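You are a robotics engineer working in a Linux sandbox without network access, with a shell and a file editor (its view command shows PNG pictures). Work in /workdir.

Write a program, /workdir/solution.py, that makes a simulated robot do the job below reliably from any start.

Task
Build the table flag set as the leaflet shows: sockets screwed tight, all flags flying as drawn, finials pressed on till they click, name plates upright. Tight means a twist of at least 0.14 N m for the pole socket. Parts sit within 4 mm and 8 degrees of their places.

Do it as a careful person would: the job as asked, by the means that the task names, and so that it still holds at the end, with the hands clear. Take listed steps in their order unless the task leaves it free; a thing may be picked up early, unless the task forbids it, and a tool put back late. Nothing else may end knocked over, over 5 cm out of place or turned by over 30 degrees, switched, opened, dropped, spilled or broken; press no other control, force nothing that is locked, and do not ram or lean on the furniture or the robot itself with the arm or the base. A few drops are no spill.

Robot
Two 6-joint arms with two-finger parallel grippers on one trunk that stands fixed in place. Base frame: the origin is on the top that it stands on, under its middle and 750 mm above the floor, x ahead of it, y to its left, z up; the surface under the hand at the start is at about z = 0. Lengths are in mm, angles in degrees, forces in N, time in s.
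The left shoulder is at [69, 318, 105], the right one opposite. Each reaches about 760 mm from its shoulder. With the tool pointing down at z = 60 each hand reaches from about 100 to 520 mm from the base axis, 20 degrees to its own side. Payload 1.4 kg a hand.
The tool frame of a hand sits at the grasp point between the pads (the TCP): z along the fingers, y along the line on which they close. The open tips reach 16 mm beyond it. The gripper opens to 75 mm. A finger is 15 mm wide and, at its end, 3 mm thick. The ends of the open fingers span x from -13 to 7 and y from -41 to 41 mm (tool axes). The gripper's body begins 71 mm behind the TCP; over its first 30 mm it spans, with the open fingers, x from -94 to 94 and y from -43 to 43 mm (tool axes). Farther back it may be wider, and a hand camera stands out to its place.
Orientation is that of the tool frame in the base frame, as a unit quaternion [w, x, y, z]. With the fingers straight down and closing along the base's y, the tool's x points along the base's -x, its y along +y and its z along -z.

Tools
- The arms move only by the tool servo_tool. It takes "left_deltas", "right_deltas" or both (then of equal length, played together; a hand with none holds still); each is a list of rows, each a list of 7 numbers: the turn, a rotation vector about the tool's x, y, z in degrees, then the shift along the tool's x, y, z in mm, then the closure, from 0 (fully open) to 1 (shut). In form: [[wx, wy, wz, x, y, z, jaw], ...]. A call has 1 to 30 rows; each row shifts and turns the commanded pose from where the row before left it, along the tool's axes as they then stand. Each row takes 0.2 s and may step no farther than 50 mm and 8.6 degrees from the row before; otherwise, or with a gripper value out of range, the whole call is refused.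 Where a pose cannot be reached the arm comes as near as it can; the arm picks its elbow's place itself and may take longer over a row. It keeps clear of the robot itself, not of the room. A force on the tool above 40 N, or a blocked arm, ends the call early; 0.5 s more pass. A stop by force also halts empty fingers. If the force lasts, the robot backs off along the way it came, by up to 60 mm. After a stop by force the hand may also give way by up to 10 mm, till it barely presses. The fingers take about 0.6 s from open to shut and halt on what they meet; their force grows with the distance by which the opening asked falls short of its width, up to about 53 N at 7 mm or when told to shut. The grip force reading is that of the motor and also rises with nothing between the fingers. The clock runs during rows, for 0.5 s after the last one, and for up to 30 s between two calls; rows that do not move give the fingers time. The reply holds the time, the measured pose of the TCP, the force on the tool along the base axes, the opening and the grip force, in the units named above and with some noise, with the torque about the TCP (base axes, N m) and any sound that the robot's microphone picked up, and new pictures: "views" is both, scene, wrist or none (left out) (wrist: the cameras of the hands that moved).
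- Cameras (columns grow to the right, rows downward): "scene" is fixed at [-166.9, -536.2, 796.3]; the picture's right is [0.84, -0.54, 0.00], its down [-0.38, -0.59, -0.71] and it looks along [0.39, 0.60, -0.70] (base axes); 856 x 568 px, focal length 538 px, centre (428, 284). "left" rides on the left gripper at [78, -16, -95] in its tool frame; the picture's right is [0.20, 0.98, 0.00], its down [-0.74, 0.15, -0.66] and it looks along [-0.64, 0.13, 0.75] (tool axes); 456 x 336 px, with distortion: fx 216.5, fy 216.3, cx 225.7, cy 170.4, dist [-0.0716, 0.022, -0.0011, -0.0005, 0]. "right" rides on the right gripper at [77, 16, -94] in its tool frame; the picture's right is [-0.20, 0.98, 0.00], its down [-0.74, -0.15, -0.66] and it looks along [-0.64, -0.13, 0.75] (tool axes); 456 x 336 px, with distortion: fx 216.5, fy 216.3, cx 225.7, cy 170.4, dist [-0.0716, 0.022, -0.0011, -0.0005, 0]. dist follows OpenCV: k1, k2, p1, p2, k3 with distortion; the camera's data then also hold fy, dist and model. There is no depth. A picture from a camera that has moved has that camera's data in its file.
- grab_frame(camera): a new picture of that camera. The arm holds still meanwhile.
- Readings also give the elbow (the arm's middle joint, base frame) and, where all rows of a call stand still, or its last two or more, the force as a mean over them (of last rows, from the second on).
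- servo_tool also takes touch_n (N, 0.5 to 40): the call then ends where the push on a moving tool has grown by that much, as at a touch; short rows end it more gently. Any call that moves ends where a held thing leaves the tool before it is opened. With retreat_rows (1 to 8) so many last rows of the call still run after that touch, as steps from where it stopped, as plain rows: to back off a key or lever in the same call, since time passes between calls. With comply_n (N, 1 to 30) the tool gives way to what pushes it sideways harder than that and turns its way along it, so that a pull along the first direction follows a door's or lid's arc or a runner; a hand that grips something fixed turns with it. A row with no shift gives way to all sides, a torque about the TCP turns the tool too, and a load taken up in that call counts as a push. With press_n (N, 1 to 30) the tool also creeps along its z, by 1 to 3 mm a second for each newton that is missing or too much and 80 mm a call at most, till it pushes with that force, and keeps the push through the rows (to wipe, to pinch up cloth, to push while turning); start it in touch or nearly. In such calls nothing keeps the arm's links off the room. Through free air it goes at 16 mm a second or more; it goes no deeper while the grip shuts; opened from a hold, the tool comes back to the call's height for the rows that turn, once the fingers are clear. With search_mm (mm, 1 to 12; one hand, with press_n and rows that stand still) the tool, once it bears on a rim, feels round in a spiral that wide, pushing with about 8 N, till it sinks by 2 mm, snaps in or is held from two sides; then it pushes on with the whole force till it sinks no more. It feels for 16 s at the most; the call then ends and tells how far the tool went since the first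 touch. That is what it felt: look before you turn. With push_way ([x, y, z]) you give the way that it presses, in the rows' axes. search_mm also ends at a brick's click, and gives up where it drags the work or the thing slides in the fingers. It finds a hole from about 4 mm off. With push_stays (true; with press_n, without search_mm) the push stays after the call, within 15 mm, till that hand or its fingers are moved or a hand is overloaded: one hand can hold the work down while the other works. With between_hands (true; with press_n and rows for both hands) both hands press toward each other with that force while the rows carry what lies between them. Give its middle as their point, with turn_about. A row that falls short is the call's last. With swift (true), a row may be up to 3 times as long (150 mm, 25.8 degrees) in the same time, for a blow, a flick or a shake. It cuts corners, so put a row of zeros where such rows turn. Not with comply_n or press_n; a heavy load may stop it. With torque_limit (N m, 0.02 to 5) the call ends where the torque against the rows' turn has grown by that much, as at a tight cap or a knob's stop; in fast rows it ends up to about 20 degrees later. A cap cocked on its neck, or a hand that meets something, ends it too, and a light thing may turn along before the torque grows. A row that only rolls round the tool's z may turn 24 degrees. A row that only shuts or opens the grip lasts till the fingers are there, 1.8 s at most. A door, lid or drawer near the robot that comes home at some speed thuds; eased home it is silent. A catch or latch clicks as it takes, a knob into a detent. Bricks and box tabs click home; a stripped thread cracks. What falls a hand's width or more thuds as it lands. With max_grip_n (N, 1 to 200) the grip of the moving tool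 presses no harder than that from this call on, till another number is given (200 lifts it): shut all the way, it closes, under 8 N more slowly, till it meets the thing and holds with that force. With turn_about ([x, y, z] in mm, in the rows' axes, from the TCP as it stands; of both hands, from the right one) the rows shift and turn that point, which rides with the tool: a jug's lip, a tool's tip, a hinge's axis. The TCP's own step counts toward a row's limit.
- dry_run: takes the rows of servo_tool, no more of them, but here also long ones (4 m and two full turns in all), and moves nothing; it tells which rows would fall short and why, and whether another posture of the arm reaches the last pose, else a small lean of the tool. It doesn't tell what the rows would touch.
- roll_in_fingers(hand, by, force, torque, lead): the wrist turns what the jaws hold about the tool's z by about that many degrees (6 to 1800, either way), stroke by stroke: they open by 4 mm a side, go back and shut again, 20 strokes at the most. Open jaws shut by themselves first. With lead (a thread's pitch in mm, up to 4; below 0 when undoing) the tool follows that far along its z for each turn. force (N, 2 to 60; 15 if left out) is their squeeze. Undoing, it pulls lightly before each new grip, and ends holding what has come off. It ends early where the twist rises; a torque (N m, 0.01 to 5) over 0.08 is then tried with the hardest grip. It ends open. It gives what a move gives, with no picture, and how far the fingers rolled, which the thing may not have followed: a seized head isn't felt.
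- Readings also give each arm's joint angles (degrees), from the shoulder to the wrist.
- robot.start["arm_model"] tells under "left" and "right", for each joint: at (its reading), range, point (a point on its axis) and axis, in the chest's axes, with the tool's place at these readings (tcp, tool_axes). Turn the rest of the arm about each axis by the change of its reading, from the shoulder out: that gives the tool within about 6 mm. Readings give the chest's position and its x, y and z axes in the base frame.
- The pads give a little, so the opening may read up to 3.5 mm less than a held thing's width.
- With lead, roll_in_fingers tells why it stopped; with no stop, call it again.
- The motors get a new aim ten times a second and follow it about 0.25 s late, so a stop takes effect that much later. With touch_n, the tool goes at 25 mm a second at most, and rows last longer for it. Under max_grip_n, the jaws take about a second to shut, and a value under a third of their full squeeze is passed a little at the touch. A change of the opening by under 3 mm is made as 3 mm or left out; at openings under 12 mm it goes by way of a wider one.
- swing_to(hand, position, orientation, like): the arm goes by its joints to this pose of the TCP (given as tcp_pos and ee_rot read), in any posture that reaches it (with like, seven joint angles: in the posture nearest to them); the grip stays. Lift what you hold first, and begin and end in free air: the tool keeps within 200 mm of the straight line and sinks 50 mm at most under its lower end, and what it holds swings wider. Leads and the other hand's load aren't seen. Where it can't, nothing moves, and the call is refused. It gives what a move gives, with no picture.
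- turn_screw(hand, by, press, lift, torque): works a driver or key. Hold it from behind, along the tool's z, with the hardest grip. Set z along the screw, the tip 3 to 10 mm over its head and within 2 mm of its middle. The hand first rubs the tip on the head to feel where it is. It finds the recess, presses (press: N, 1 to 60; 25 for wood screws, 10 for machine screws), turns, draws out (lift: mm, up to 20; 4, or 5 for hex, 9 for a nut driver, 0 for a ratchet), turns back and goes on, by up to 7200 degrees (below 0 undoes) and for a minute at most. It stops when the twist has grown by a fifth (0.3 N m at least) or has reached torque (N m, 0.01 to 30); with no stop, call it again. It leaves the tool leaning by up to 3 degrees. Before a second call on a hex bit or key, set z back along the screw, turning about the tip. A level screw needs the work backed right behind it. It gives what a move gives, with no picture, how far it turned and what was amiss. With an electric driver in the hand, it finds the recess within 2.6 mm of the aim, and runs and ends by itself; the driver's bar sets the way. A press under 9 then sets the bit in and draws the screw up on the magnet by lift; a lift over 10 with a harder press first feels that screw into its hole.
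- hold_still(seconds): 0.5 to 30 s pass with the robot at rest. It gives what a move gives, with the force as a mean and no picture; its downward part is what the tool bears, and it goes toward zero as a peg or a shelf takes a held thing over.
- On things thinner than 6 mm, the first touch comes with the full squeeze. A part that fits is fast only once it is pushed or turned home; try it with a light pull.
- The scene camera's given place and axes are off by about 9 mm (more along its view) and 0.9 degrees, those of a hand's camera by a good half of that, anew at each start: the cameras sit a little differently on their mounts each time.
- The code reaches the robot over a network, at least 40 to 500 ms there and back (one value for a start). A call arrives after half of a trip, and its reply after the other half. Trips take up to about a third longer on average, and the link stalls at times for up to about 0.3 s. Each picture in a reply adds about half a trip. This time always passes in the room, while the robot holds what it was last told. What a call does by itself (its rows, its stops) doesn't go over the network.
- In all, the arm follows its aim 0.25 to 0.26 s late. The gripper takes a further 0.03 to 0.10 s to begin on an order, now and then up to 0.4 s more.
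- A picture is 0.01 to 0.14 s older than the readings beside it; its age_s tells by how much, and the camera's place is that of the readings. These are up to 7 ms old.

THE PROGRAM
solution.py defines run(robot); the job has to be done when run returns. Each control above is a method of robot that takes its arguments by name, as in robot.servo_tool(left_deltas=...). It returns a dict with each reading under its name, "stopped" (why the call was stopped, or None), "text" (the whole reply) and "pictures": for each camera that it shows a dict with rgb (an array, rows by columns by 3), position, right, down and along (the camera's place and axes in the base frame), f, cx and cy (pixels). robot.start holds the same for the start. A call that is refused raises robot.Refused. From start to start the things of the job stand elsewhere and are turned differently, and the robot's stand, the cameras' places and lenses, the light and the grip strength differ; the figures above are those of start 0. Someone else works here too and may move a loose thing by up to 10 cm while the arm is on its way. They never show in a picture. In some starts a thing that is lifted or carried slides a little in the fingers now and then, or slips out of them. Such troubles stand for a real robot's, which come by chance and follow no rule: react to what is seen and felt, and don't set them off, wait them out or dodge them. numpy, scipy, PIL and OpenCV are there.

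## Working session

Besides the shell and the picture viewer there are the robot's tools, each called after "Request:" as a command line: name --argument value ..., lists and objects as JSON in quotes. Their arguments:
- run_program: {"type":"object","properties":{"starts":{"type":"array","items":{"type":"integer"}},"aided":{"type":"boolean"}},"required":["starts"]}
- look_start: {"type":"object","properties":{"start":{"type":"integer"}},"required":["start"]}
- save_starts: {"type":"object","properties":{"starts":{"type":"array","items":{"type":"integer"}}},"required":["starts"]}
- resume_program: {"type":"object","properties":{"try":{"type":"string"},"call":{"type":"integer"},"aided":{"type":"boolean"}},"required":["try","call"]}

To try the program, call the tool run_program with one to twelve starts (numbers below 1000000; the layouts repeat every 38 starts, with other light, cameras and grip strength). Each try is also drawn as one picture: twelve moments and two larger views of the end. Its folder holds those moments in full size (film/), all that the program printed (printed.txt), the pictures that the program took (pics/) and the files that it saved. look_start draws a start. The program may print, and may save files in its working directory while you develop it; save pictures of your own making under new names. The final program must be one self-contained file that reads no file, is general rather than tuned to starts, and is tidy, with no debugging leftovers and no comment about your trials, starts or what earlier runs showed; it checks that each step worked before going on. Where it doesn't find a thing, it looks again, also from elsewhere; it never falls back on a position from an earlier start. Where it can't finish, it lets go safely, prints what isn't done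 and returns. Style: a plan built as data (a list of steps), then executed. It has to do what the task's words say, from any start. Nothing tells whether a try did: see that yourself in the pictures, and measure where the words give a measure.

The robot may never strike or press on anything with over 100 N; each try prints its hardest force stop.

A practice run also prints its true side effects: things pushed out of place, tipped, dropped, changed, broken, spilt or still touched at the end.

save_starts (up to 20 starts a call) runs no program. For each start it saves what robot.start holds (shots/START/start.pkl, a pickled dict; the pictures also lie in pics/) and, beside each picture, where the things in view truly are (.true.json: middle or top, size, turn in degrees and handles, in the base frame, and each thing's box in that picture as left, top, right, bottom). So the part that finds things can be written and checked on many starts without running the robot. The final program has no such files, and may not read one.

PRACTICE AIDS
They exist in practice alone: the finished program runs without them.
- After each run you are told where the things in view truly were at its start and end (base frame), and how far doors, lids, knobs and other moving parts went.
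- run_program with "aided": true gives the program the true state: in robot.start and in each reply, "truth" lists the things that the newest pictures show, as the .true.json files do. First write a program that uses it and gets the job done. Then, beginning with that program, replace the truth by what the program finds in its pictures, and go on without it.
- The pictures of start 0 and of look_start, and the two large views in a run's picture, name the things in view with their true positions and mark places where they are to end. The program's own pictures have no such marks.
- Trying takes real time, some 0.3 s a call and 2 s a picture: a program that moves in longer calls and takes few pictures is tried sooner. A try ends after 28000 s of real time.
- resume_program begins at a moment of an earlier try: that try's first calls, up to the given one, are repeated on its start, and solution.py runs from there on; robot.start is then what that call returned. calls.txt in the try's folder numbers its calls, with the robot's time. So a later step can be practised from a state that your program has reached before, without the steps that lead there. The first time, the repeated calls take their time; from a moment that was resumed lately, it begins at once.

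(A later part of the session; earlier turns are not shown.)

View /workdir/v/a.png

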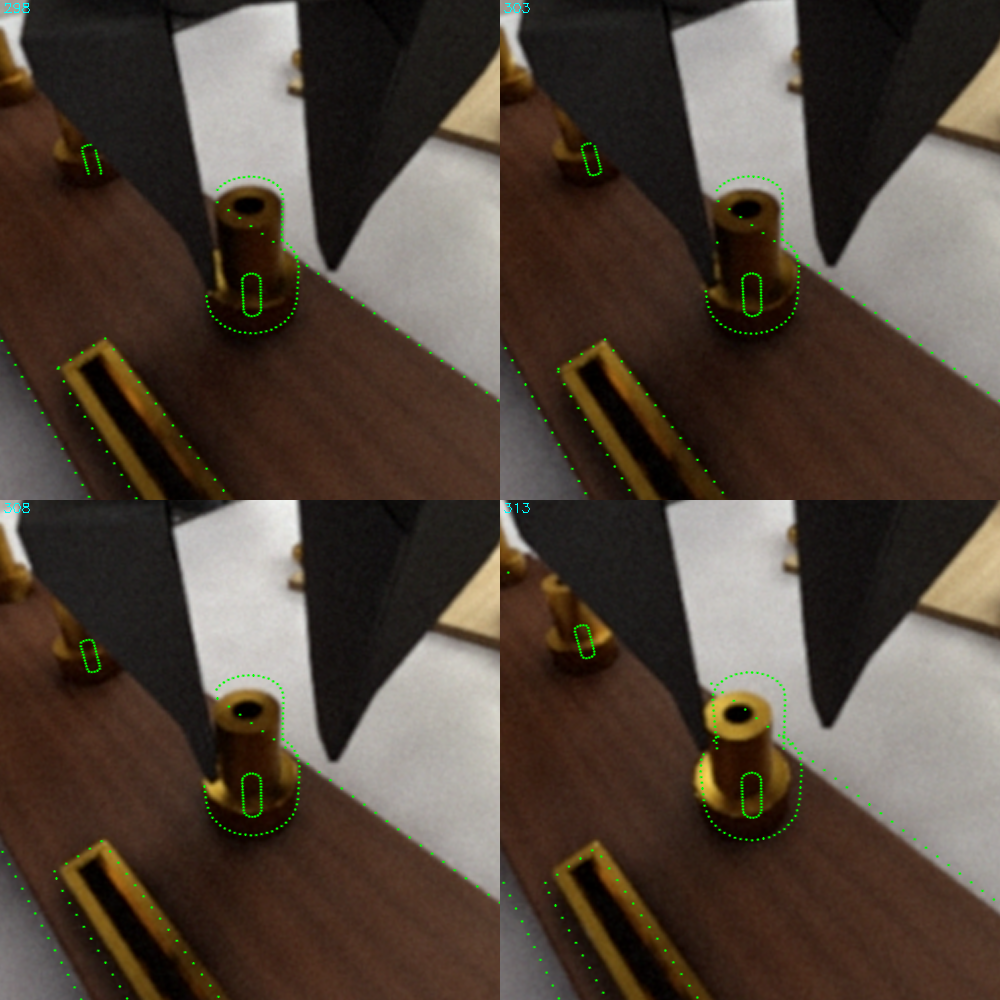

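```bash
cd /workdir && python - <<'EOF'
from lg import *
L=load('021_start1')
for i,(n,k,r) in enumerate(L['calls']):
    if i+63>=294: print(i+63,n,len(k.get('right_deltas',[])),rd(r,'right'),r['right_tcp_pos'],r['right_wrist_force'],r['right_wrist_torque'],r['right_gripper_width'],[l for l in r['text'].split('\n') if not l.startswith(('left','right','chest','clock','truth'))][:1])
from vv import *
for c in calls('021_start1')[-5:]:
    v=vload('021_start1',c); print(c,v.read,v.way,v.tool[:3,3])
EOF
```

```text
294 servo_tool 2 [ 46.9  38.4  67.4  76.5 -14.  -95.3] [355.4, 13.0, 57.4] [0.3, 0.9, 1.8] [0.06, -0.12, -0.04] 16.7 []
295 servo_tool 24 [45.4 37.8 68.5 74.3  9.1 83.3] [347.3, 14.9, 57.7] [-6.9, -5.2, -0.4] [0.25, -0.14, 0.09] 16.4 []
296 servo_tool 2 [45.5 37.7 68.6 74.2  9.  83.2] [346.4, 16.1, 57.9] [-0.1, 0.3, -0.1] [0.0, 0.0, 0.01] 30.4 []
297 servo_tool 26 [ 46.9  38.3  67.5  75.5 -14.  -95.2] [358.1, 15.7, 57.8] [-5.5, -6.5, -1.3] [0.03, -0.12, -0.06] 30.4 []
298 servo_tool 1 [ 47.   38.2  67.5  75.4 -14.  -95.2] [358.3, 16.0, 57.8] [-2.4, -2.4, -0.8] [0.0, -0.11, -0.06] 30.4 []
299 servo_tool 2 [ 46.9  38.5  67.2  76.6 -14.  -95.3] [355.7, 12.8, 57.1] [-0.5, -0.9, 0.3] [0.02, -0.09, -0.05] 16.7 []
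300 servo_tool 24 [45.5 38.  68.2 74.6  9.3 83.1] [347.4, 14.9, 57.4] [-5.5, -2.8, -2.6] [0.21, -0.05, 0.09] 16.4 []
301 servo_tool 2 [45.6 38.  68.2 74.5  9.2 83. ] [346.1, 16.1, 57.5] [-0.5, 0.1, 0.5] [-0.02, 0.01, -0.01] 30.4 []
302 servo_tool 26 [ 47.   38.6  66.5  76.4 -14.  -95.4] [357.9, 16.5, 59.2] [-4.9, -5.2, -2.5] [0.02, -0.08, -0.07] 30.4 []
303 servo_tool 1 [ 47.   38.6  66.5  76.4 -14.  -95.3] [358.0, 16.6, 59.3] [-4.5, -5.6, -2.6] [0.01, -0.06, -0.07] 30.4 []
304 servo_tool 2 [ 46.9  38.6  66.5  77.4 -14.  -95.5] [355.7, 13.0, 59.4] [-2.5, -3.0, 0.7] [0.1, -0.13, -0.03] 16.7 []
305 servo_tool 24 [45.4 38.4 67.  75.7  9.4 83.1] [347.8, 14.8, 59.8] [-6.2, -4.6, -2.6] [0.27, -0.1, 0.08] 16.7 []
306 servo_tool 2 [45.5 38.3 67.  75.6  9.2 83. ] [346.7, 15.8, 59.9] [-0.4, 0.3, 0.5] [0.0, 0.03, -0.03] 30.7 []
307 servo_tool 26 [ 46.9  38.5  66.1  76.6 -14.2 -95.4] [359.0, 16.5, 61.7] [-0.7, 1.0, 0.3] [-0.02, -0.08, -0.05] 30.7 []
308 servo_tool 1 [ 46.9  38.6  66.1  76.6 -14.2 -95.4] [358.9, 16.5, 61.6] [0.6, -2.0, 0.3] [-0.04, -0.04, -0.04] 30.7 []
309 servo_tool 2 [ 46.9  38.6  66.1  77.7 -14.2 -95.3] [355.7, 13.1, 61.4] [-2.1, -3.3, -0.5] [0.1, -0.16, -0.03] 16.7 []
310 servo_tool 24 [45.3 39.7 64.1 77.9  9.7 81.5] [350.0, 14.0, 63.2] [0.3, 1.9, -1.6] [0.36, -0.12, 0.17] 17.7 []
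311 servo_tool 2 [45.2 39.7 63.2 78.3 10.9 82.4] [354.9, 12.7, 66.3] [-3.0, -2.4, -3.4] [0.09, 0.08, 0.07] 30.7 []
312 servo_tool 26 [ 47.   39.2  62.8  79.7 -14.9 -95.7] [357.4, 19.5, 71.6] [-5.2, -6.0, -2.4] [0.05, -0.08, -0.04] 30.7 []
313 servo_tool 1 [ 47.   39.2  62.8  79.7 -14.9 -95.7] [357.3, 19.6, 71.7] [-4.5, -4.7, -2.2] [0.05, -0.07, -0.03] 30.7 []
293 [ 46.99  38.41  67.29  75.58 -14.   -95.1 ] [ 1.    1.   -1.    1.   -0.95 -1.  ] [366.45   9.16  56.58]
298 [ 46.96  38.21  67.51  75.4  -13.99 -95.2 ] [ 1.    1.   -1.    1.   -0.95 -1.  ] [366.65   9.02  57.09]
303 [ 47.02  38.62  66.48  76.37 -14.01 -95.31] [ 1.    1.   -1.    1.   -0.95 -1.  ] [366.35   9.51  58.58]
308 [ 46.87  38.56  66.1   76.63 -14.19 -95.4 ] [ 1.    1.   -1.    1.   -0.95 -1.  ] [367.27   9.56  60.75]
313 [ 47.01  39.18  62.76  79.66 -14.9  -95.71] [ 1.    1.   -1.    1.   -0.91 -1.  ] [365.55  12.59  70.75]
```

```bash
cd /workdir && python - <<'EOF'
from lg import *
L0=load('012_start1'); L=load('021_start1')
L={'calls':L0['calls'][:62]+L['calls']}
for i,n,a,r,rep in aims(L,'right'):
    if i+1>=272: print(i+1,n,a,a-r)
print(L['calls'][311][2]['text'][:1500])
EOF
```

```text
272 1 [ 46.12  38.57  60.82  83.15 -15.18 -96.61] [ 0.72  0.17  0.82 -0.05 -0.78  0.09]
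273 6 [ 47.63  36.06  69.69  74.38 -15.39 -94.63] [ 0.53 -1.64  1.39 -0.92 -0.89  0.47]
274 2 [ 47.63  36.06  69.69  74.38 -15.39 -94.63] [ 0.53 -0.94  0.69 -0.72 -0.69  0.27]
275 24 [45.14 37.74 69.14 73.82 10.02 84.02] [ 0.14  0.44  0.34 -0.08  0.72  1.22]
276 2 [45.14 37.74 69.14 73.82 10.02 84.02] [ 0.04  0.44  0.34 -0.18  0.82  1.42]
277 26 [ 47.28  38.05  68.6   75.41 -15.1  -95.58] [ 0.48  0.25  0.5   0.31 -0.7  -0.18]
278 1 [ 47.28  38.05  68.6   75.41 -15.1  -95.58] [ 0.48  0.15  0.6   0.11 -0.7  -0.18]
279 2 [ 47.28  38.05  68.6   75.41 -15.1  -95.58] [ 0.58 -0.05  1.   -0.89 -0.7  -0.08]
280 24 [45.18 37.84 68.97 74.04 10.22 84.13] [-0.02  0.24  0.37 -0.16  1.32  1.13]
281 2 [45.18 37.84 68.97 74.04 10.22 84.13] [-0.22  0.34  0.37 -0.16  1.52  1.23]
282 26 [ 47.32  38.14  68.45  75.58 -14.91 -95.47] [ 0.52 -0.16  0.95 -0.02 -0.81 -0.07]
283 1 [ 47.32  38.14  68.45  75.58 -14.91 -95.47] [ 0.52 -0.16  0.95 -0.02 -0.71 -0.07]
284 2 [ 47.32  38.14  68.45  75.58 -14.91 -95.47] [ 0.52 -0.16  0.95 -0.82 -0.81 -0.07]
285 24 [45.24 37.92 68.81 74.28 10.31 84.2 ] [-0.06  0.22  0.21  0.08  1.51  1.1 ]
286 2 [45.24 37.92 68.81 74.28 10.31 84.2 ] [-0.16  0.32  0.11  0.18  1.71  1.2 ]
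287 26 [ 47.38  38.21  68.3   75.79 -14.83 -95.4 ] [ 0.48  0.21  0.4   0.59 -0.73 -0.1 ]
288 1 [ 47.38  38.21  68.3   75.79 -14.83 -95.4 ] [ 0.48  0.21  0.4   0.59 -0.63 -0.1 ]
289 2 [ 47.38  38.21  68.3   75.79 -14.83 -95.4 ] [ 0.48 -0.09  0.9  -0.81 -0.63  0.  ]
290 24 [45.29 37.95 68.71 74.33 10.43 84.19] [-0.21 -0.05  0.61 -0.37  1.03  0.69]
291 2 [45.29 37.95 68.71 74.33 10.43 84.19] [-0.21  0.05  0.61 -0.37  1.23  0.79]
292 26 [ 47.44  38.25  68.2   75.83 -14.72 -95.4 ] [ 0.44 -0.15  0.9   0.23 -0.72 -0.2 ]
293 1 [ 47.44  38.25  68.2   75.83 -14.72 -95.4 ] [ 0.44 -0.15  0.9   0.23 -0.72 -0.3 ]
294 2 [ 47.44  38.25  68.2   75.83 -14.72 -95.4 ] [ 0.54 -0.15  0.8  -0.67 -0.72 -0.1 ]
295 24 [45.34 38.1  68.39 74.62 10.56 84.23] [-0.06  0.3  -0.11  0.32  1.46  0.93]
296 2 [45.34 38.1  68.39 74.62 10.56 84.23] [-0.16  0.4  -0.21  0.42  1.56  1.03]
297 26 [ 47.49  38.39  67.9   76.09 -14.66 -95.36] [ 0.59  0.09  0.4   0.59 -0.66 -0.16]
298 1 [ 47.49  38.39  67.9   76.09 -14.66 -95.36] [ 0.49  0.19  0.4   0.69 -0.66 -0.16]
299 2 [ 47.49  38.39  67.9   76.09 -14.66 -95.36] [ 0.59 -0.11  0.7  -0.51 -0.66 -0.06]
300 24 [45.36 38.16 68.04 74.88 10.67 84.15] [-0.14  0.16 -0.16  0.28  1.37  1.05]
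301 2 [45.36 38.16 68.04 74.88 10.67 84.15] [-0.24  0.16 -0.16  0.38  1.47  1.15]
302 26 [ 47.51  38.46  67.55  76.35 -14.7  -95.43] [ 0.51 -0.14  1.05 -0.05 -0.7  -0.03]
303 1 [ 47.51  38.46  67.55  76.35 -14.7  -95.43] [ 0.51 -0.14  1.05 -0.05 -0.7  -0.13]
304 2 [ 47.51  38.46  67.55  76.35 -14.7  -95.43] [ 0.61 -0.14  1.05 -1.05 -0.7   0.07]
305 24 [45.3  38.28 67.17 75.72 10.91 84.06] [-0.1  -0.12  0.17  0.02  1.51  0.96]
306 2 [45.3  38.28 67.17 75.72 10.91 84.06] [-0.2  -0.02  0.17  0.12  1.71  1.06]
307 26 [ 47.48  38.56  66.7   77.11 -14.94 -95.51] [ 0.58  0.06  0.6   0.51 -0.74 -0.11]
308 1 [ 47.48  38.56  66.7   77.11 -14.94 -95.51] [ 0.58 -0.04  0.6   0.51 -0.74 -0.11]
309 2 [ 47.48  38.56  66.7   77.11 -14.94 -95.51] [ 0.58 -0.04  0.6  -0.59 -0.74 -0.21]
310 24 [45.24 39.04 63.82 78.39 11.74 83.36] [-0.06 -0.66 -0.28  0.49  2.04  1.86]
311 2 [45.24 39.04 63.82 78.39 11.74 83.36] [ 0.04 -0.66  0.62  0.09  0.84  0.96]
312 26 [ 47.49  39.33  63.33  79.78 -15.59 -96.15] [ 0.49  0.13  0.53  0.08 -0.69 -0.45]
313 1 [ 47.49  39.33  63.33  79.78 -15.59 -96.15] [ 0.49  0.13  0.53  0.08 -0.69 -0.45]
clock: 920.3
left_tcp_pos: [258.1, 422.4, 328.7]
left_ee_rot: [0.383, -0.241, 0.885, 0.112]
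left_wrist_force: [0.5, 0.0, -0.3]
left_wrist_torque: [0.0, -0.03, 0.04]
left_gripper_width: 31.3
left_grasp_force: 0.0
left_joint angles: [-31.5, -24.7, 0.0, 83.0, 74.6, 90.0, -1.1]
left_elbow: [-16.9, 252.9, 344.9]
right_tcp_pos: [357.4, 19.5, 71.6]
right_ee_rot: [-0.04, 0.939, -0.318, -0.124]
right_wrist_force: [-5.2, -6.0, -2.4]
right_wrist_torque: [0.05, -0.08, -0.04]
right_gripper_width: 30.7
right_grasp_force: 0.3
right_joint angles: [47.0, 39.2, 0.0, 62.8, 79.7, 75.1, -95.7]
right_elbow: [187.0, -162.9, 309.8]
right joints allow a turn about the tool's z of: [50.0, -20.0]
chest position: [-0.2, 0.0, 104.8]
chest axes: [[1.0, 0.0, 0.0], [0.0, 1.0, 0.0], [0.0, 0.0, 1.0]]
```

```bash
cd /workdir && python - <<'EOF'
s=open('src/m_fitting.py').read()
s=s.replace("    change = to @ inverse(cell.base.pose)\n","    change = twist(untwist(to @ inverse(cell.base.pose)))\n")
s=s.replace('''    start, offset_ = arm.read, arm.push_offset(point, force)
    shares = np.r_[np.linspace(0, 1, rows + 1)[1:]]
    arm.servo(np.concatenate([start + np.outer(shares, offset_), start + offset_ + 0.6 * SHAKE]))''','''    aim = arm.read + arm.push_offset(point, force)
    arm.servo(np.concatenate([np.linspace(arm.aim, aim, rows + 1)[1:], aim + 0.6 * SHAKE]))''')
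open('src/m_fitting.py','w').write(s)
s=open('src/f_arm.py').read()
s=s.replace("        for _ in range(tries):\n            self.servo(np.concatenate([wanted[0]","        for gain in (0.7, 0.5, 0.4, 0.4)[:tries]:\n            self.servo(np.concatenate([wanted[0]").replace("self.bias + 0.7 * (wanted[-1]","self.bias + gain * (wanted[-1]")
open('src/f_arm.py','w').write(s)
s=open('src/n_sockets.py').read()
s=s.replace("STUD_TOP + 1 - SOCKET_SEATED","STUD_TOP + 3.3 - SOCKET_SEATED").replace("(1.4, 1.4), 8)","(1.4, 1.4), 8.5)")
a=s.index("def screw_socket")
s=s[:a]+'''def screw_socket(cell, k):
    """Turns the socket stroke by stroke till it seats, and then on with the hardest grip till the twist is well above what is asked."""
    socket = cell.mounted[SOCKET, k]
    arm, grasps = best_stroke(cell, socket)
    print("    stroke", arm.name, len(grasps), 180 - lean(grasps[0]))
    arm.grips, seated, turned = SOCKET_GRIPS, False, 0

    def round_socket(angles):
        return arm.postures(socket.pose @ turn(Z, -np.asarray(angles)) @ grasps[0])

    cell.go(arm, arm.postures(socket.pose @ grasps[0] @ shift(z=-30)), SOCKET_GRIPS.opening)
    sight_base(cell, arm.look(), socket.pose[:3, 3])
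    arm.glide(socket.pose @ grasps[0], 8)
    for count in itertools.count(1):
        arm.settle(round_socket(0))
        arm.set_opening(0, max_grip_n=200 if seated else 20)
        if not gripping(arm) or turned > 7 * 360:
            raise Trouble("the socket doesn't screw onto its stud")
        aims, arm.way = arm.aims_for(round_socket(np.arange(2, 41, 2) if seated else STROKE_STEP * np.arange(1, len(grasps))))
        stop = arm.drive(aims, torque_limit=0.24 if seated else 0.15)
        stroke = wrap(-heading(inverse(socket.pose) @ arm.tool @ inverse(grasps[0])) - 120) + 120
        print(f"    turned {stroke:.0f} stop {bool(stop)} w {arm.width:.1f}", arm.reply[arm.name + "_wrist_torque"], (inverse(socket.pose) @ arm.tool @ inverse(grasps[0]))[:3, 3])
        arm.set_opening(SOCKET_GRIPS.opening)
        if stop and seated and stroke < 16:
            break
        seated, turned = bool(stop), turned + max(stroke, 30)
        arm.follow(round_socket(np.linspace(stroke, 0, int(abs(stroke) / 8) + 2)[1:]))
        if count % 3 == 0:
            sight_base(cell, arm.look(), socket.pose[:3, 3])
    socket.pose = seat(cell, STUDS[k], SOCKET_SEATED)
    withdraw(arm, 30)
'''
open('src/n_sockets.py','w').write(s)
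s=open('src/f_arm.py').read()
s=s.replace('''    def line_up(''','''    def settle(self, posture):
        """Shakes the joints loose from their friction round a posture."""
        self.servo(self.build.read_joints(posture, 0) + SHAKE)
        self.way = np.zeros(6)

    def line_up(''')
open('src/f_arm.py','w').write(s)
s=open('x2.py').read()
s=s.replace("    try:\n","    for t in cell.things: t.pose=twist(untwist(t.pose))\n    try:\n").replace("print(truths(cell,'socket','pole','base'))","print(truths(cell,'flag pole'))")
open('x2.py','w').write(s)
EOF
python build.py dev.py x2.py && python -c "import solution"; grep -n "" runs/021_start1/calls.txt | sed -n '1,3p;268,272p'
```

```text
1:1 2.3 s servo_tool
2:2 3.2 s swing_to
3:3 5.5 s servo_tool
268:268 751.1 s servo_tool
269:269 753.0 s servo_tool
270:270 757.6 s servo_tool
271:271 763.5 s servo_tool
272:272 764.4 s servo_tool
```

Request:
resume_program --try "021_start1" --call 269 --aided true

```text
start 1: the program ran to its end; ended at 1137 s after 145 calls; force stops 0; side effects: none; picture: runs/022_start1/film.png
truly, at the start (base frame, mm): flag set base middle [275.0, 12.0, 17.0], turned -11.0 degrees; flag pole middle [288.0, 365.0, 87.0], turned -90.0 degrees; chinese table flag middle [410.0, -263.0, 12.0], turned -45.0 degrees; flag pole middle [348.0, 365.0, 87.0], turned -90.0 degrees; office flag middle [252.0, -185.0, 9.0], turned -121.0 degrees; flag pole middle [408.0, 365.0, 87.0], turned -90.0 degrees; german table flag middle [348.0, -252.0, 37.0], turned -90.0 degrees; china name plate middle [348.0, -385.0, 25.0], turned 0.0 degrees; germany name plate middle [348.0, -350.0, 25.0], turned 0.0 degrees; pole socket middle [362.0, 282.0, 20.0], turned 97.0 degrees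; finial middle [307.0, 431.0, 8.0], turned -62.0 degrees; pole socket middle [457.0, 192.0, 16.0], turned -7.0 degrees; finial middle [385.0, 207.0, 16.0], turned -125.0 degrees; pole socket middle [447.0, 260.0, 22.0], turned 57.0 degrees; finial middle [232.0, 227.0, 8.0], turned 34.0 degrees; pole board middle [348.0, 295.0, 18.0], turned -90.0 degrees
truly, at the end (base frame, mm): flag set base middle [274.0, 11.0, 17.0], turned -10.0 degrees; flag pole middle [145.0, 53.0, 115.0], turned -167.0 degrees; chinese table flag middle [410.0, -263.0, 12.0], turned -45.0 degrees; flag pole middle [248.0, 34.0, 115.0], turned 76.0 degrees; office flag middle [252.0, -185.0, 9.0], turned -121.0 degrees; flag pole middle [351.0, 15.0, 115.0], turned 99.0 degrees; german table flag middle [348.0, -252.0, 37.0], turned -90.0 degrees; china name plate middle [348.0, -385.0, 25.0], turned 0.0 degrees; germany name plate middle [348.0, -350.0, 25.0], turned 0.0 degrees; pole socket middle [248.0, 34.0, 41.0], turned 92.0 degrees; finial middle [307.0, 431.0, 8.0], turned -62.0 degrees; pole socket middle [351.0, 15.0, 41.0], turned 48.0 degrees; pole socket middle [145.0, 53.0, 41.0], turned 28.0 degrees; leaflet middle [597.0, 112.0, 133.0], turned -91.0 degrees; pole board middle [348.0, 295.0, 18.0], turned -90.0 degrees; yellow plug middle [503.0, -175.0, 12.0], turned 89.0 degrees
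0, 365.0, 87.0], -90.0, 0)]
## place_pole [2]
    pole scores 0.98, 0.4 mm from where it was, lean 0
    move: left cost 0.2 grasp at [ 2.36 -1.36 62.09] tilt 50 goal [359.83   9.15  39.33] lean 0
    confirmed 0.92 0.92 [ 0.04  0.06  0.18 -0.   -0.18 -0.07]
      line up [-0.25  0.28  0.3 ] [-0.03  0.16 -0.14  0.21 -0.03  0.03]
    pick miss [-0.96  0.45 -0.    0.04  0.18  0.06]
    in hand: width 6.8 support 0.93 n 84 [ 1.18  0.1  -1.06 -0.39  0.58 -0.3 ] [0.23 0.13 0.2  0.74 0.16 0.64]
    move: left cost 0.2 grasp at [ 1.75 -1.08 59.13] tilt 49 goal [359.83   9.15  39.33] lean 0
    in hand: width 6.8 support 0.95 n 84 [ 0.11 -0.32  0.11  0.24  0.07  0.3 ] [0.22 0.13 0.19 0.73 0.15 0.64]
    base seen 0.65 0.94 [-0.33  0.57  0.25] -0.12
      line up [-0.32  0.54 -1.46] [ 0.03 -0.05 -0.03 -0.04  0.19 -0.08]
    in hand: width 6.8 support 0.95 n 84 [-0.15  0.23 -0.1  -0.05 -0.12 -0.1 ] [0.22 0.13 0.19 0.73 0.15 0.64]
    base seen 0.65 0.93 [-0.52 -0.46  0.58] 0.03
      line up [ 0.34  0.87 -1.95] [-0.02 -0.17 -0.08 -0.    0.31 -0.16]
      line up [-0.33  1.48 -0.11] [-0.08 -0.15 -0.01 -0.28  0.41 -0.16]
      line up [-1.32 -0.67  0.77] [-0.02 -0.11  0.03 -0.38  0.41 -0.09]
      line up [-0.15 -1.33  1.2 ] [ 0.03 -0.04 -0.04 -0.2   0.33  0.11]
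    peck [0. 0.] reached [-0.27 -0.71 -7.76] [ 0.8 -0.2  1.4]
    down to [-0.05 -0.6  43.37] 0.9598144330697439 [0.3 0.6 1.8]  allow a turn about the tool's z of: [230.0, -10.0]
chest position: [-0.2, 0.0, 104.8]
chest axes: [[1.0, 0.0, 0.0], [0.0, 1.0, 0.0], [0.0, 0.0, 1.0]]
    down to [ 0.03 -0.98 35.65] 1.1303404037110234 [ 2.3 -0.3  2.3]  allow a turn about the tool's z of: [230.0, -10.0]
chest position: [-0.2, 0.0, 104.8]
chest axes: [[1.0, 0.0, 0.0], [0.0, 1.0, 0.0], [0.0, 0.0, 1.0]]
    down to [-0.04 -1.68 33.32] 1.4733402742352013 [1.8 0.9 5.5]  allow a turn about the tool's z of: [230.0, -10.0]
chest position: [-0.2, 0.0, 104.8]
chest axes: [[1.0, 0.0, 0.0], [0.0, 1.0, 0.0], [0.0, 0.0, 1.0]]
    pushed to [ 0.46 -0.41 31.57] a turn about the tool's z of: [230.0, -10.0]
chest position: [-0.2, 0.0, 104.8]
chest axes: [[1.0, 0.0, 0.0001], [0.0, 1.0, 0.0], [-0.0001, 0.0, 1.0]]
    in hand: width 6.8 support 0.91 n 84 [ 0.01  0.07  0.07 -0.09  0.01  0.03] [0.22 0.13 0.19 0.73 0.15 0.64]
== ck 414 clock 1137 cpu 6 next 10 place_pole
[('flag pole', [145.0, 53.0, 115.0], -167.0, 0), ('flag pole', [248.0, 34.0, 115.0], 76.0, 0), ('flag pole', [351.0, 15.0, 115.0], 99.0, 0)]
end clock 1137.0 cpu 6 calls 414
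```

```bash
cd /workdir && grep "peck\|down to\|pushed\|turned\|ck\|move:\|in hand" runs/022_start1/printed.txt | cut -c1-130 | grep -v "pick miss" | head -60
```

```text
resumed (np.float64(0.0), '/workdir/runs/021_start1/ck_0269.pkl') 6 place_socket
## screw_socket [2]
    turned 179 stop False w 17.4 [0.08, -0.1, 0.11] [-1.62  1.14  0.85]
    turned 179 stop False w 17.4 [0.27, -0.02, 0.1] [-2.25  1.69 -1.  ]
    turned 179 stop False w 17.7 [0.14, 0.03, 0.11] [-3.51  2.3  -1.92]
    turned 178 stop False w 17.1 [0.21, -0.07, 0.12] [-4.13  3.04 -1.35]
    turned 177 stop False w 16.4 [0.07, -0.21, 0.05] [-3.7   2.57 -2.17]
    turned 178 stop False w 16.4 [0.21, -0.14, 0.09] [-3.36  2.81 -1.68]
    turned 178 stop False w 16.4 [0.07, -0.11, 0.1] [-3.24  2.65 -2.23]
    turned 159 stop True w 16.7 [0.04, 0.13, 0.01] [-2.23  1.59 -2.63]
    turned 3 stop True w 17.1 [-0.1, 0.03, -0.02] [-0.57  0.14 -2.15]
== ck 320 clock 922 cpu 2 next 7 screw_socket
    move: left cost 0.0 grasp at [-2.36  1.36 62.09] tilt 50 goal [152.65  50.17  38.15] lean 0
    in hand: width 6.8 support 0.97 n 83 [ 0.18 -0.13 -1.17 -0.01  0.32 -0.05] [0.24 0.14 0.21 0.71 0.14 0.63]
    move: left cost 0.0 grasp at [ 0.97 -0.72 61.37] tilt 50 goal [152.65  50.17  38.15] lean 0
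    in hand: width 6.8 support 0.95 n 83 [ 0.22  0.24 -0.64 -0.3  -0.   -0.11] [0.24 0.15 0.2  0.71 0.14 0.62]
    in hand: width 6.8 support 0.97 n 83 [-0.05 -0.08  0.03  0.09 -0.02 -0.01] [0.24 0.15 0.2  0.7  0.14 0.62]
    peck [0. 0.] reached [ -0.16   0.11 -10.17] [3.3 1.  3.6]
    down to [ 0.03 -0.06 42.7 ] 0.27207055035191985 [0.8 0.9 1.8]  allow a turn about the tool's z of: [240.0, -10.0]
    down to [ 0.39  0.22 35.47] 0.5227944799388222 [1.2 0.  2.5]  allow a turn about the tool's z of: [240.0, -10.0]
    down to [ 0.56 -0.89 33.91] 0.9639181337606052 [1.  2.2 6. ]  allow a turn about the tool's z of: [240.0, -10.0]
    pushed to [ 1.83 -0.05 32.4 ]  allow a turn about the tool's z of: [240.0, -10.0]
    in hand: width 6.8 support 0.95 n 83 [-0.41  0.04  0.4   0.06 -0.76  0.15] [0.25 0.15 0.21 0.73 0.16 0.62]
== ck 352 clock 996 cpu 3 next 8 place_pole
    move: left cost 0.0 grasp at [ 0.    2.73 62.09] tilt 50 goal [255.23  29.13  39.22] lean 0
    in hand: width 7.1 support 0.98 n 83 [ 0.69 -0.05 -2.14 -0.49  0.68 -0.27] [0.22 0.12 0.2  0.73 0.15 0.65]
    move: left cost 0.0 grasp at [-0.1   1.58 59.8 ] tilt 49 goal [255.23  29.13  39.22] lean 0
    in hand: width 7.1 support 0.97 n 83 [-0.13  0.21 -0.25  0.13 -0.17 -0.04] [0.23 0.13 0.2  0.73 0.15 0.64]
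    in hand: width 7.1 support 0.97 n 83 [ 0.18  0.    0.    0.03  0.14 -0.05] [0.23 0.13 0.2  0.73 0.15 0.64]
    peck [0. 0.] reached [ -0.75  -0.12 -10.28] [-0.2 -1.1  2.9]
    down to [-0.97 -0.4  40.36] 0.4591312869013189 [ 0.  -0.3  1.4]  allow a turn about the tool's z of: [220.0, -20.0]
    down to [-0.83 -1.25 34.04] 0.7504949916137652 [2.2 0.4 3.5]  allow a turn about the tool's z of: [220.0, -20.0]
    down to [-0.86 -2.1  33.92] 1.4120277434058512 [0.9 1.6 5.6]  allow a turn about the tool's z of: [220.0, -20.0]
    pushed to [-0.14 -0.47 32.05] a turn about the tool's z of: [220.0, -20.0]
    in hand: width 7.1 support 0.87 n 83 [-2.29  0.1   2.14  0.73 -1.81  0.66] [0.27 0.13 0.24 0.75 0.18 0.62]
== ck 384 clock 1069 cpu 5 next 9 place_pole
    move: left cost 0.2 grasp at [ 2.36 -1.36 62.09] tilt 50 goal [359.83   9.15  39.33] lean 0
    in hand: width 6.8 support 0.93 n 84 [ 1.18  0.1  -1.06 -0.39  0.58 -0.3 ] [0.23 0.13 0.2  0.74 0.16 0.64]
    move: left cost 0.2 grasp at [ 1.75 -1.08 59.13] tilt 49 goal [359.83   9.15  39.33] lean 0
    in hand: width 6.8 support 0.95 n 84 [ 0.11 -0.32  0.11  0.24  0.07  0.3 ] [0.22 0.13 0.19 0.73 0.15 0.64]
    in hand: width 6.8 support 0.95 n 84 [-0.15  0.23 -0.1  -0.05 -0.12 -0.1 ] [0.22 0.13 0.19 0.73 0.15 0.64]
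    peck [0. 0.] reached [-0.27 -0.71 -7.76] [ 0.8 -0.2  1.4]
    down to [-0.05 -0.6  43.37] 0.9598144330697439 [0.3 0.6 1.8]  allow a turn about the tool's z of: [230.0, -10.0]
    down to [ 0.03 -0.98 35.65] 1.1303404037110234 [ 2.3 -0.3  2.3]  allow a turn about the tool's z of: [230.0, -10.0]
    down to [-0.04 -1.68 33.32] 1.4733402742352013 [1.8 0.9 5.5]  allow a turn about the tool's z of: [230.0, -10.0]
    pushed to [ 0.46 -0.41 31.57] a turn about the tool's z of: [230.0, -10.0]
    in hand: width 6.8 support 0.91 n 84 [ 0.01  0.07  0.07 -0.09  0.01  0.03] [0.22 0.13 0.19 0.73 0.15 0.64]
== ck 414 clock 1137 cpu 6 next 10 place_pole
end clock 1137.0 cpu 6 calls 414
```

View /workdir/runs/022_start1/film.png

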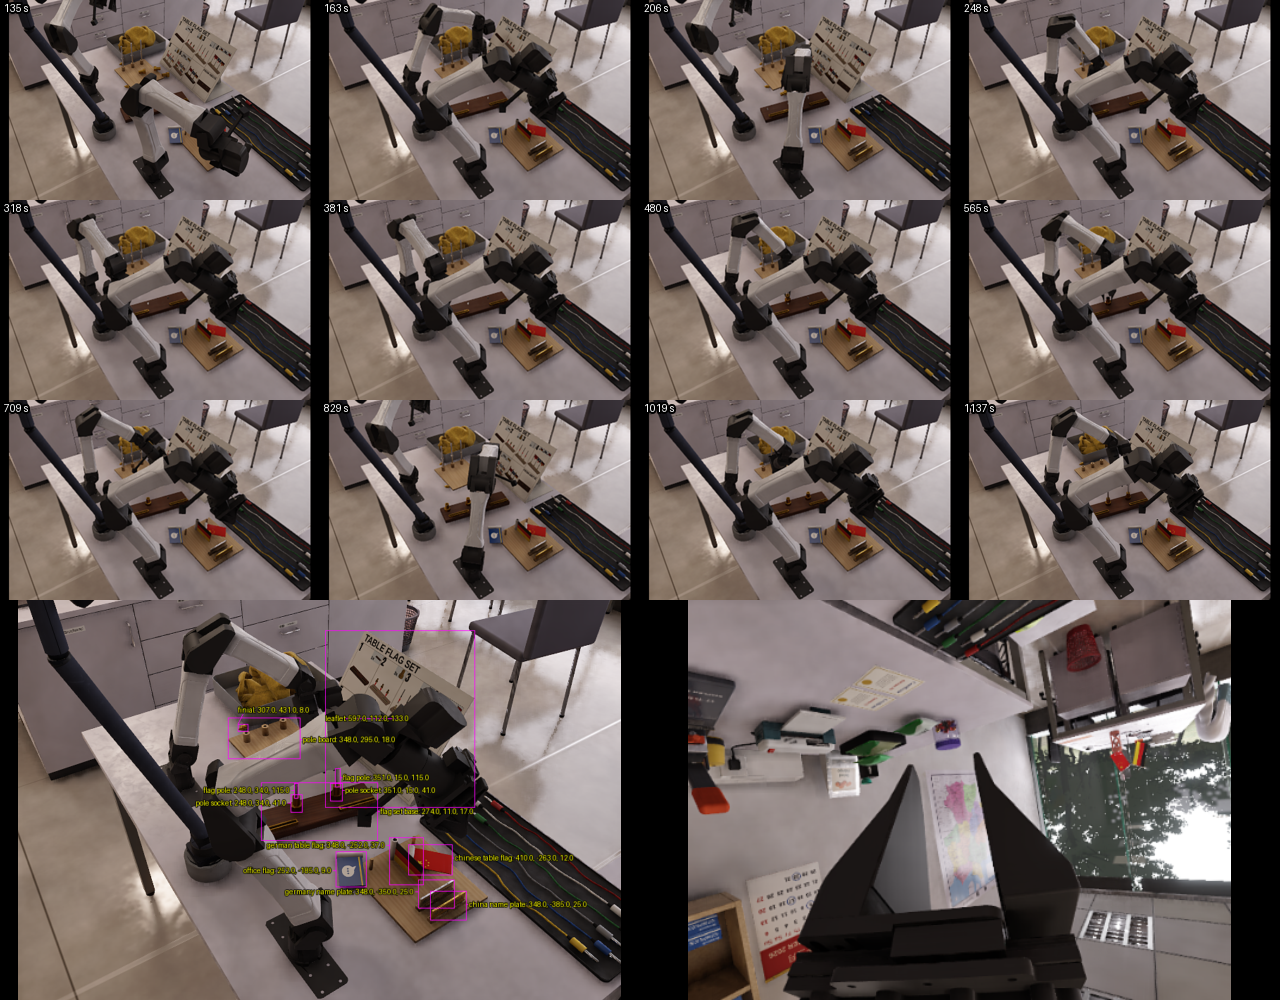

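```bash
cd /workdir && python - <<'EOF'
s=open('src/o_poles.py').read()
s=s.replace("POLE_SEATED = 37.0","POLE_SEATED = 36.0\nCOLLAR_TOP, POLE_TOP = POLE_SEATED + 83, POLE_SEATED + 158")
a=s.index("    for _ in range(3):"); b=s.index("    let_go(arm)")
s=s[:a]+'''    lower(arm, seat(cell, STUDS[k], POLE_SEATED), 4)
'''+s[b:]
open('src/o_poles.py','w').write(s)
s=open('src/m_fitting.py').read()
s+='''

def lower(arm, goal, within):
    """Slides the held part straight down till it rests at the height of a goal."""
    for _ in range(3):
        left = arm.held.pose[2, 3] - goal[2, 3]
        print("    lower", left, offset(arm.held.pose, goal)[:3], arm.force)
        if left < within - 2:
            return
        arm.glide(shift(z=-left - 3) @ arm.tool, 5)
    if arm.held.pose[2, 3] - goal[2, 3] > within:
        raise Trouble(f"the {arm.held.kind.name} sticks on its way down")


def sight_pole(cell, view, pole):
    """Sets the base, and all that is on it, to where this view shows the top of a pole."""
    seen = fit_thing(POLE, pole.pose, [view], cell.others(pole), (2.5, 2.5, 0.8, 0.2, 0.2, 0.2), (6, 4, 3, 2), (0, 0, 158))
    change = seen.at(0, 0, 158) - pole.at(0, 0, 158)
    print(f"    pole seen {seen.support:.2f}", change)
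    if seen.support < 0.4:
        raise Trouble("the base has moved")
    if seen.support > 0:
        move_base(cell, shift(*change) @ cell.base.pose)
'''
open('src/m_fitting.py','w').write(s)
s=open('src/j_moves.py').read()
s=s.replace("frame=np.eye(4), tip_room=0.3):\n        self.kind, self.width, self.opening, self.force, self.tip_room = kind, width, opening, force, tip_room",
"frame=np.eye(4), tip_room=0.3, press=0.0):\n        self.kind, self.width, self.opening, self.force, self.tip_room, self.press = kind, width, opening, force, tip_room, press")
open('src/j_moves.py','w').write(s)
s=open('src/l_handling.py').read()
s=s.replace("    arm.glide(tool, 4)\n","    arm.glide(tool @ shift(z=move.grips.press), 4)\n")
open('src/l_handling.py','w').write(s)
EOF
cat > src/p_flags.py <<'EOF'


# ---------------------------------------------------------------- flags

def bite(tilt, depth):
    """How far a fingertip reaches past the middle of a rod that crosses the pad at that depth."""
    return (TIP - depth) * np.sin(np.radians(tilt)) + 5.7 * np.abs(np.cos(np.radians(tilt)))


SLEEVE_GRIPS = Grips(FLAGS[0], 14.6, 28, 20, lambda x, height, tilt, depth: ((height - 30) / 20) ** 2 + ((tilt - 65) / 50) ** 2 + ((depth - 6) / 7) ** 2,
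                     [0], (22, 36, 48), np.arange(120, 241, 15), np.arange(30, 151, 10), (4, 9))
PINCH_GRIPS = Grips(FLAGS[0], 14.6, 22, 20, lambda x, height, tilt, depth: 8 / np.maximum(bite(tilt, depth), 0.1) + ((height - 30) / 20) ** 2 + ((tilt - 90) / 16) ** 2,
                    [0], (18, 30, 42), np.outer((1, -1), range(108, 130, 4)).ravel(), (70, 80, 90, 100, 110), np.arange(11.5, 16, 0.7), press=2.5)
CLOTH_GRIPS = Grips(FLAGS[0], 1.2, 18, 20, lambda x, height, tilt, depth: 1 + ((x - 30) / 35) ** 2 + ((tilt - 55) / 60) ** 2,
                    (25, 50, 78), (14, 30, 46), (0, 180), np.arange(10, 171, 10), (8,))
FLAG_END_GRIPS = Grips(FLAGS[0], 60, 72, 15, lambda x, height, tilt, depth: 2 + ((depth - 8) / 7) ** 2,
                       [0], [0], (0, 180), np.arange(-180, 180, 7.5), (6, 9.5, 12), shift(z=30) @ turn(X, 90))
FLAG_RESTS = tuple((lying(FLAGS[0], roll), (0, -10, 10)) for roll in (90, -90)) if False else ()


def flag_errand(cell, flag, k):
    pole = cell.mounted[POLE, k]
    yaws = wrap(np.arange(0, 360, 10))
    goals = seat(cell, STUDS[k], COLLAR_TOP) @ turn(Z, yaws)
    free = gap_to_things(moved_balls(goals, flag.kind.balls), cell.others(flag, pole)) > 2

    def move(arm, grips, grasps, costs):
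        return None if grips is FLAG_END_GRIPS else cheapest_move(
            cell, arm, flag, grips, grasps, costs, goals[free], (2.5 * (yaws != 0) + np.abs(yaws) / 70)[free], POLE_TOP - COLLAR_TOP + 17)

    return Errand(flag, (SLEEVE_GRIPS, PINCH_GRIPS, CLOTH_GRIPS, FLAG_END_GRIPS), 40, move, FLAG_RESTS)


def hang_flag(cell, k):
    flag, pole = cell.all(FLAGS[k])[0], cell.mounted[POLE, k]
    move = fetch(cell, flag_errand(cell, flag, k))
    arm = move.arm
    print("    flag yaw", heading(inverse(cell.base.pose) @ move.goal), arm.grips.width, arm.grips.opening)
    insert(cell, move, pole, POLE_TOP - COLLAR_TOP, lambda view: sight_pole(cell, view, pole), (2, 2), 12)
    lower(arm, move.goal, 5)
    let_go(arm)
    flag.pose, cell.mounted[flag.kind, k] = seat(cell, STUDS[k], COLLAR_TOP) @ turn(Z, heading(inverse(cell.base.pose) @ flag.pose)), flag
    withdraw(arm)
EOF
cat > x2.py <<'EOF'
STEPS=[(take_stock,)]+[(f,k) for k in range(3) for f in (place_socket,screw_socket)]+[(place_pole,k) for k in range(3)]+[(hang_flag,k) for k in (2,1,0)]
def run(robot):
    cell,i,state=begin(robot)
    try:
        for i in range(i,len(STEPS)):
            f,*a=STEPS[i]; print('##',f.__name__,a); f(cell,*a); checkpoint(cell,i+1,f.__name__)
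            print(truths(cell,'table flag','office'))
    except Exception: traceback.print_exc(file=sys.stdout)
    finish(cell)
EOF
cat > ck.py <<'EOF'
# offline access to a checkpoint: cell=ckpt(run,call)
import build; build.build(('dev.py',),'D.py')
from D import *
import D
def ckpt(run,call):
    named=D._named(); named['robot']=None
    class U(pickle.Unpickler):
        def persistent_load(s,k): return named[k]
    with open(f'/workdir/runs/{run}/ck_{call:04d}.pkl','rb') as f:
        pickle.load(f); return U(f).load()[0]
EOF
cat > t24.py <<'EOF'
import time; t=time.process_time()
from ck import *
print('import',time.process_time()-t,[len(g.tools) for g in (SLEEVE_GRIPS,PINCH_GRIPS,CLOTH_GRIPS,FLAG_END_GRIPS)])
cell=ckpt('022_start1',414)
for k in (2,1,0):
    flag=cell.all(FLAGS[k])[0]; e=flag_errand(cell,flag,k); t=time.process_time()
    print(flag.kind.name,flag.middle(),lean(flag.pose),flag.pose[:3,1])
    for o in holds(cell,e,flag):
        m=e.move(*o); print('  ',o[0].name,o[1].width,o[1].opening,len(o[2]),o[3].min().round(1),m and (round(m.cost,1),round(heading(inverse(cell.base.pose)@m.goal)),round(180-lean(m.grasp)),round(heading(m.grasp,Z)),inverse(m.grasp)[:3,3],m.arm.solve(m.goal@m.grasp).round()))
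    print(time.process_time()-t)
EOF
python t24.py
```

```text
import 1.1289566869999998 [45, 0, 161, 244]
German flag [ 352.72 -258.     36.06] 1.0973693088929377 [ 1.   -0.02  0.  ]
   left 1.2 18 2 2.7 (np.float64(7.9), 20, 60, 0, array([ 62.53,  -0.  , -12.3 ]), array([-53.,  13.,  95.,  34., -49., -44.]))
   right 14.6 28 30 0.8 (np.float64(6.0), -100, 40, 165, array([28.84,  0.  , 45.77]), array([44.,  9., 91., 42., -7., -7.]))
   right 1.2 18 50 1.1 (np.float64(5.2), -100, 40, 180, array([ 8.11,  0.  , 59.31]), array([ 39.,   6.,  93.,  45., -19., -24.]))
0.24916150900000011
office flag [ 256.58 -189.69    7.32] 91.50534733569908 [-0.01  0.03  1.  ]
   left 60 72 4 6.4 None
   right 60 72 6 4.7 None
0.03641015199999997
Chinese flag [ 414.84 -270.14   11.22] 89.76266514034114 [ 0.05 -0.05  1.  ]
0.01615638900000005
```

```bash
cd /workdir && python - <<'EOF'
s=open('src/p_flags.py').read()
s=s.replace("(TIP - depth) * np.sin(np.radians(tilt)) +","(TIP - depth) * np.abs(np.sin(np.radians(tilt))) +")
s=s.replace("((tilt - 65) / 50)","((abs(tilt) - 65) / 50)").replace("np.arange(120, 241, 15), np.arange(30, 151, 10), (4, 9))","ROUND, both_ways(range(30, 151, 10)), (4, 9))")
s=s.replace("((tilt - 90) / 16)","((abs(tilt) - 90) / 16)").replace("np.outer((1, -1), range(108, 130, 4)).ravel(), (70, 80, 90, 100, 110)","both_ways([*range(52, 73, 4), *range(108, 129, 4)]), both_ways(range(70, 111, 10))")
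s=s.replace("((tilt - 55) / 60)","((abs(tilt) - 55) / 60)").replace("np.arange(10, 171, 10), (8,))","np.arange(-170, 171, 10), (8,))")
s=s.replace("def bite(","def both_ways(angles):\n    return np.outer((1, -1), angles).ravel()\n\n\ndef bite(")
open('src/p_flags.py','w').write(s)
EOF
sed -i 's/^    print(time.process_time()-t)/    print(time.process_time()-t); cell.things.remove(flag)/' t24.py; python t24.py
```

```text
import 1.875522305 [889, 1848, 336, 244]
German flag [ 352.72 -258.     36.06] 1.0973693088929377 [ 1.   -0.02  0.  ]
   left 14.6 28 36 0.6 (np.float64(1.7), 0, 50, 15, array([25.57, -0.  , 32.14]), array([-56.,  10.,  94.,  46., -41., -49.]))
   left 1.2 18 2 2.7 (np.float64(7.9), 20, 60, 0, array([ 62.53,  -0.  , -12.3 ]), array([-53.,  13.,  95.,  34., -49., -44.]))
   right 14.6 28 91 0.6 (np.float64(1.1), 0, 50, 45, array([25.57,  0.  , 32.14]), array([ 49.,   1., 107.,  24.,  12.,  11.]))
   right 1.2 18 89 1.1 (np.float64(5.2), -100, 40, 180, array([ 8.11,  0.  , 59.31]), array([ 39.,   6.,  93.,  45., -19., -24.]))
0.43592585399999995
office flag [ 256.58 -189.69    7.32] 91.50534733569908 [-0.01  0.03  1.  ]
   left 14.6 22 43 9.0 (np.float64(13.2), -20, 70, -72, array([-17.12,  -0.  ,  21.16]), array([ -20.,    1.,  137.,   23.,   69., -111.]))
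   left 60 72 4 6.4 None
   right 14.6 22 89 8.3 (np.float64(12.9), 110, 80, -72, array([17.31, -0.  , 17.43]), array([ 79., -10., 144., -26.,  51.,  14.]))
   right 60 72 6 4.7 None
0.23921707700000017
Chinese flag [ 414.84 -270.14   11.22] 89.76266514034114 [ 0.05 -0.05  1.  ]
   left 14.6 22 15 17.0 None
   right 14.6 22 249 6.4 (np.float64(13.3), -150, 70, -68, array([-28.61,   0.  ,  24.56]), array([ 45.,  11., 122.,  38., -70., 102.]))
   right 60 72 3 11.0 None
0.32340825299999976
```

```bash
cd /workdir && python build.py dev.py x2.py
```

```text
(no output)
```

Request:
resume_program --try "022_start1" --call 414 --aided true

```text
start 1: the program ran to its end; ended at 1256 s after 51 calls; force stops 0; side effects: flag pole is still touched; flag germany is still touched; picture: runs/023_start1/film.png
truly, at the start (base frame, mm): flag set base middle [275.0, 12.0, 17.0], turned -11.0 degrees; flag pole middle [288.0, 365.0, 87.0], turned -90.0 degrees; chinese table flag middle [410.0, -263.0, 12.0], turned -45.0 degrees; flag pole middle [348.0, 365.0, 87.0], turned -90.0 degrees; office flag middle [252.0, -185.0, 9.0], turned -121.0 degrees; flag pole middle [408.0, 365.0, 87.0], turned -90.0 degrees; german table flag middle [348.0, -252.0, 37.0], turned -90.0 degrees; china name plate middle [348.0, -385.0, 25.0], turned 0.0 degrees; germany name plate middle [348.0, -350.0, 25.0], turned 0.0 degrees; pole socket middle [362.0, 282.0, 20.0], turned 97.0 degrees; finial middle [307.0, 431.0, 8.0], turned -62.0 degrees; pole socket middle [457.0, 192.0, 16.0], turned -7.0 degrees; finial middle [385.0, 207.0, 16.0], turned -125.0 degrees; pole socket middle [447.0, 260.0, 22.0], turned 57.0 degrees; finial middle [232.0, 227.0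, 8.0], turned 34.0 degrees; pole board middle [348.0, 295.0, 18.0], turned -90.0 degrees
truly, at the end (base frame, mm): flag set base middle [275.0, 16.0, 26.0], turned -10.0 degrees; flag pole middle [151.0, 85.0, 116.0], turned -167.0 degrees; chinese table flag middle [422.0, -261.0, 12.0], turned -32.0 degrees; flag pole middle [254.0, 67.0, 116.0], turned 78.0 degrees; office flag middle [251.0, -186.0, 9.0], turned -121.0 degrees; flag pole middle [360.0, 45.0, 116.0], turned 105.0 degrees; german table flag middle [397.0, 68.0, 175.0], turned 19.0 degrees; china name plate middle [348.0, -385.0, 25.0], turned 0.0 degrees; germany name plate middle [348.0, -350.0, 25.0], turned 0.0 degrees; pole socket middle [250.0, 45.0, 45.0], turned 92.0 degrees; finial middle [307.0, 431.0, 8.0], turned -62.0 degrees; pole socket middle [353.0, 26.0, 45.0], turned 47.0 degrees; pole socket middle [147.0, 64.0, 45.0], turned 27.0 degrees; finial middle [233.0, 227.0, 8.0], turned 38.0 degrees; leaflet middle [597.0, 112.0, 133.0], turned -91.0 degrees; pole board middle [348.0, 295.0, 18.0], turned -90.0 degrees
in hand: width 13.6 support 0.26 n 92 [-0.36 -0.02  0.24 -0.06 -0.43 -0.19] [0.31 0.22 0.44 0.45 0.62 0.41]
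    pole seen 0.80 [-0.17 -0.7   0.  ]
      line up [ 0.1   0.85 -2.17] [-0.07 -0.42  0.09 -0.45 -0.02  0.02]
      line up [ 0.35  0.02 -0.65] [ 0.   -0.53  0.21 -0.55  0.11  0.06]
    peck [0. 0.] reached [ 2.41  3.79 -4.26] [3.2 4.6 3.8]
      line up [-0.11 -0.53 -0.18] [ 0.05 -0.4   0.01 -0.43  0.14 -0.03]
    peck [0. 0.] reached [ 2.32  3.91 -4.28] [2.3 3.  5.2]
      line up [ 0.87 -0.05 -0.37] [ 0.12 -0.52  0.09 -0.43  0.16  0.03]
    peck [0. 0.] reached [ 2.33  3.95 -4.48] [1.2 0.2 1.5]
      line up [ 1.24 -0.37 -1.27] [ 0.23 -0.54 -0.11 -0.18  0.19  0.08]
      line up [0.33 0.5  1.69] [ 0.23 -0.54  0.01 -0.18  0.21  0.12]
      line up [ 0.73 -0.51 -1.  ] [ 0.27 -0.7   0.19 -0.38  0.2   0.11]
      line up [ 0.08 -1.54  0.68] [ 0.29 -0.65  0.2  -0.46  0.1   0.1 ]
    peck [0. 0.] reached [ 1.89  2.18 -4.32] [1.8 3.8 3.9]
      line up [-0.11  0.53 -1.38] [ 0.28 -0.79  0.22 -0.48  0.19  0.15]
    in hand: width 13.6 support 0.27 n 94 [ 0.61  0.1  -0.56 -0.78 -0.34  0.79] [0.34 0.21 0.45 0.45 0.56 0.35]
    pole seen 0.80 [-1.11  0.04 -0.  ]
      line up [ 0.33 -0.44 -0.78] [ 0.41 -0.72  0.01 -0.31  0.37  0.12]
    peck [0. 0.] reached [ 3.09  4.87 -4.61] [0.4 2.  1.7]
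      line up [ 0.25 -0.14 -0.11] [ 0.39 -0.64 -0.17 -0.12  0.26  0.09]
    peck [0. 0.] reached [ 2.32  2.75 -4.41] [2.3 3.4 4. ]
      line up [-0.02 -0.04  0.72] [ 0.36 -0.54 -0.23 -0.04  0.2   0.11]
    peck [ 0.  -0.5] reached [ 2.14  3.97 -4.63] [3.  3.7 5.5]
      line up [0.2  1.07 0.91] [ 0.26 -0.63 -0.05 -0.05  0.07  0.06]
      line up [-0.13  0.   -0.96] [ 0.27 -0.68 -0.07 -0.06  0.09  0.03]
    peck [ 0.  -0.5] reached [ 0.24 -0.47 -5.08] [0.5 2.  5.6]
    lower 69.97550201272023 [-1.82 -1.59 69.98] [0.5 2.  5.6]
    lower 41.67947798280818 [11.52 10.46 41.68] [-2.1 -2.7 10.4]
    lower 41.12391057679892 [20.27 38.59 41.12] [-3.5  1.3  8.9]
Traceback (most recent call last):
  File "solution.py", line 2150, in run
    f,*a=STEPS[i]; print('##',f.__name__,a); f(cell,*a); checkpoint(cell,i+1,f.__name__)
                                             ~^^^^^^^^^
  File "solution.py", line 2060, in hang_flag
    lower(arm, move.goal, 5)
    ~~~~~^^^^^^^^^^^^^^^^^^^
  File "solution.py", line 1897, in lower
    raise Trouble(f"the {arm.held.kind.name} sticks on its way down")
<run_path>.Trouble: the German flag sticks on its way down
end clock 1255.9 cpu 5 calls 465
```

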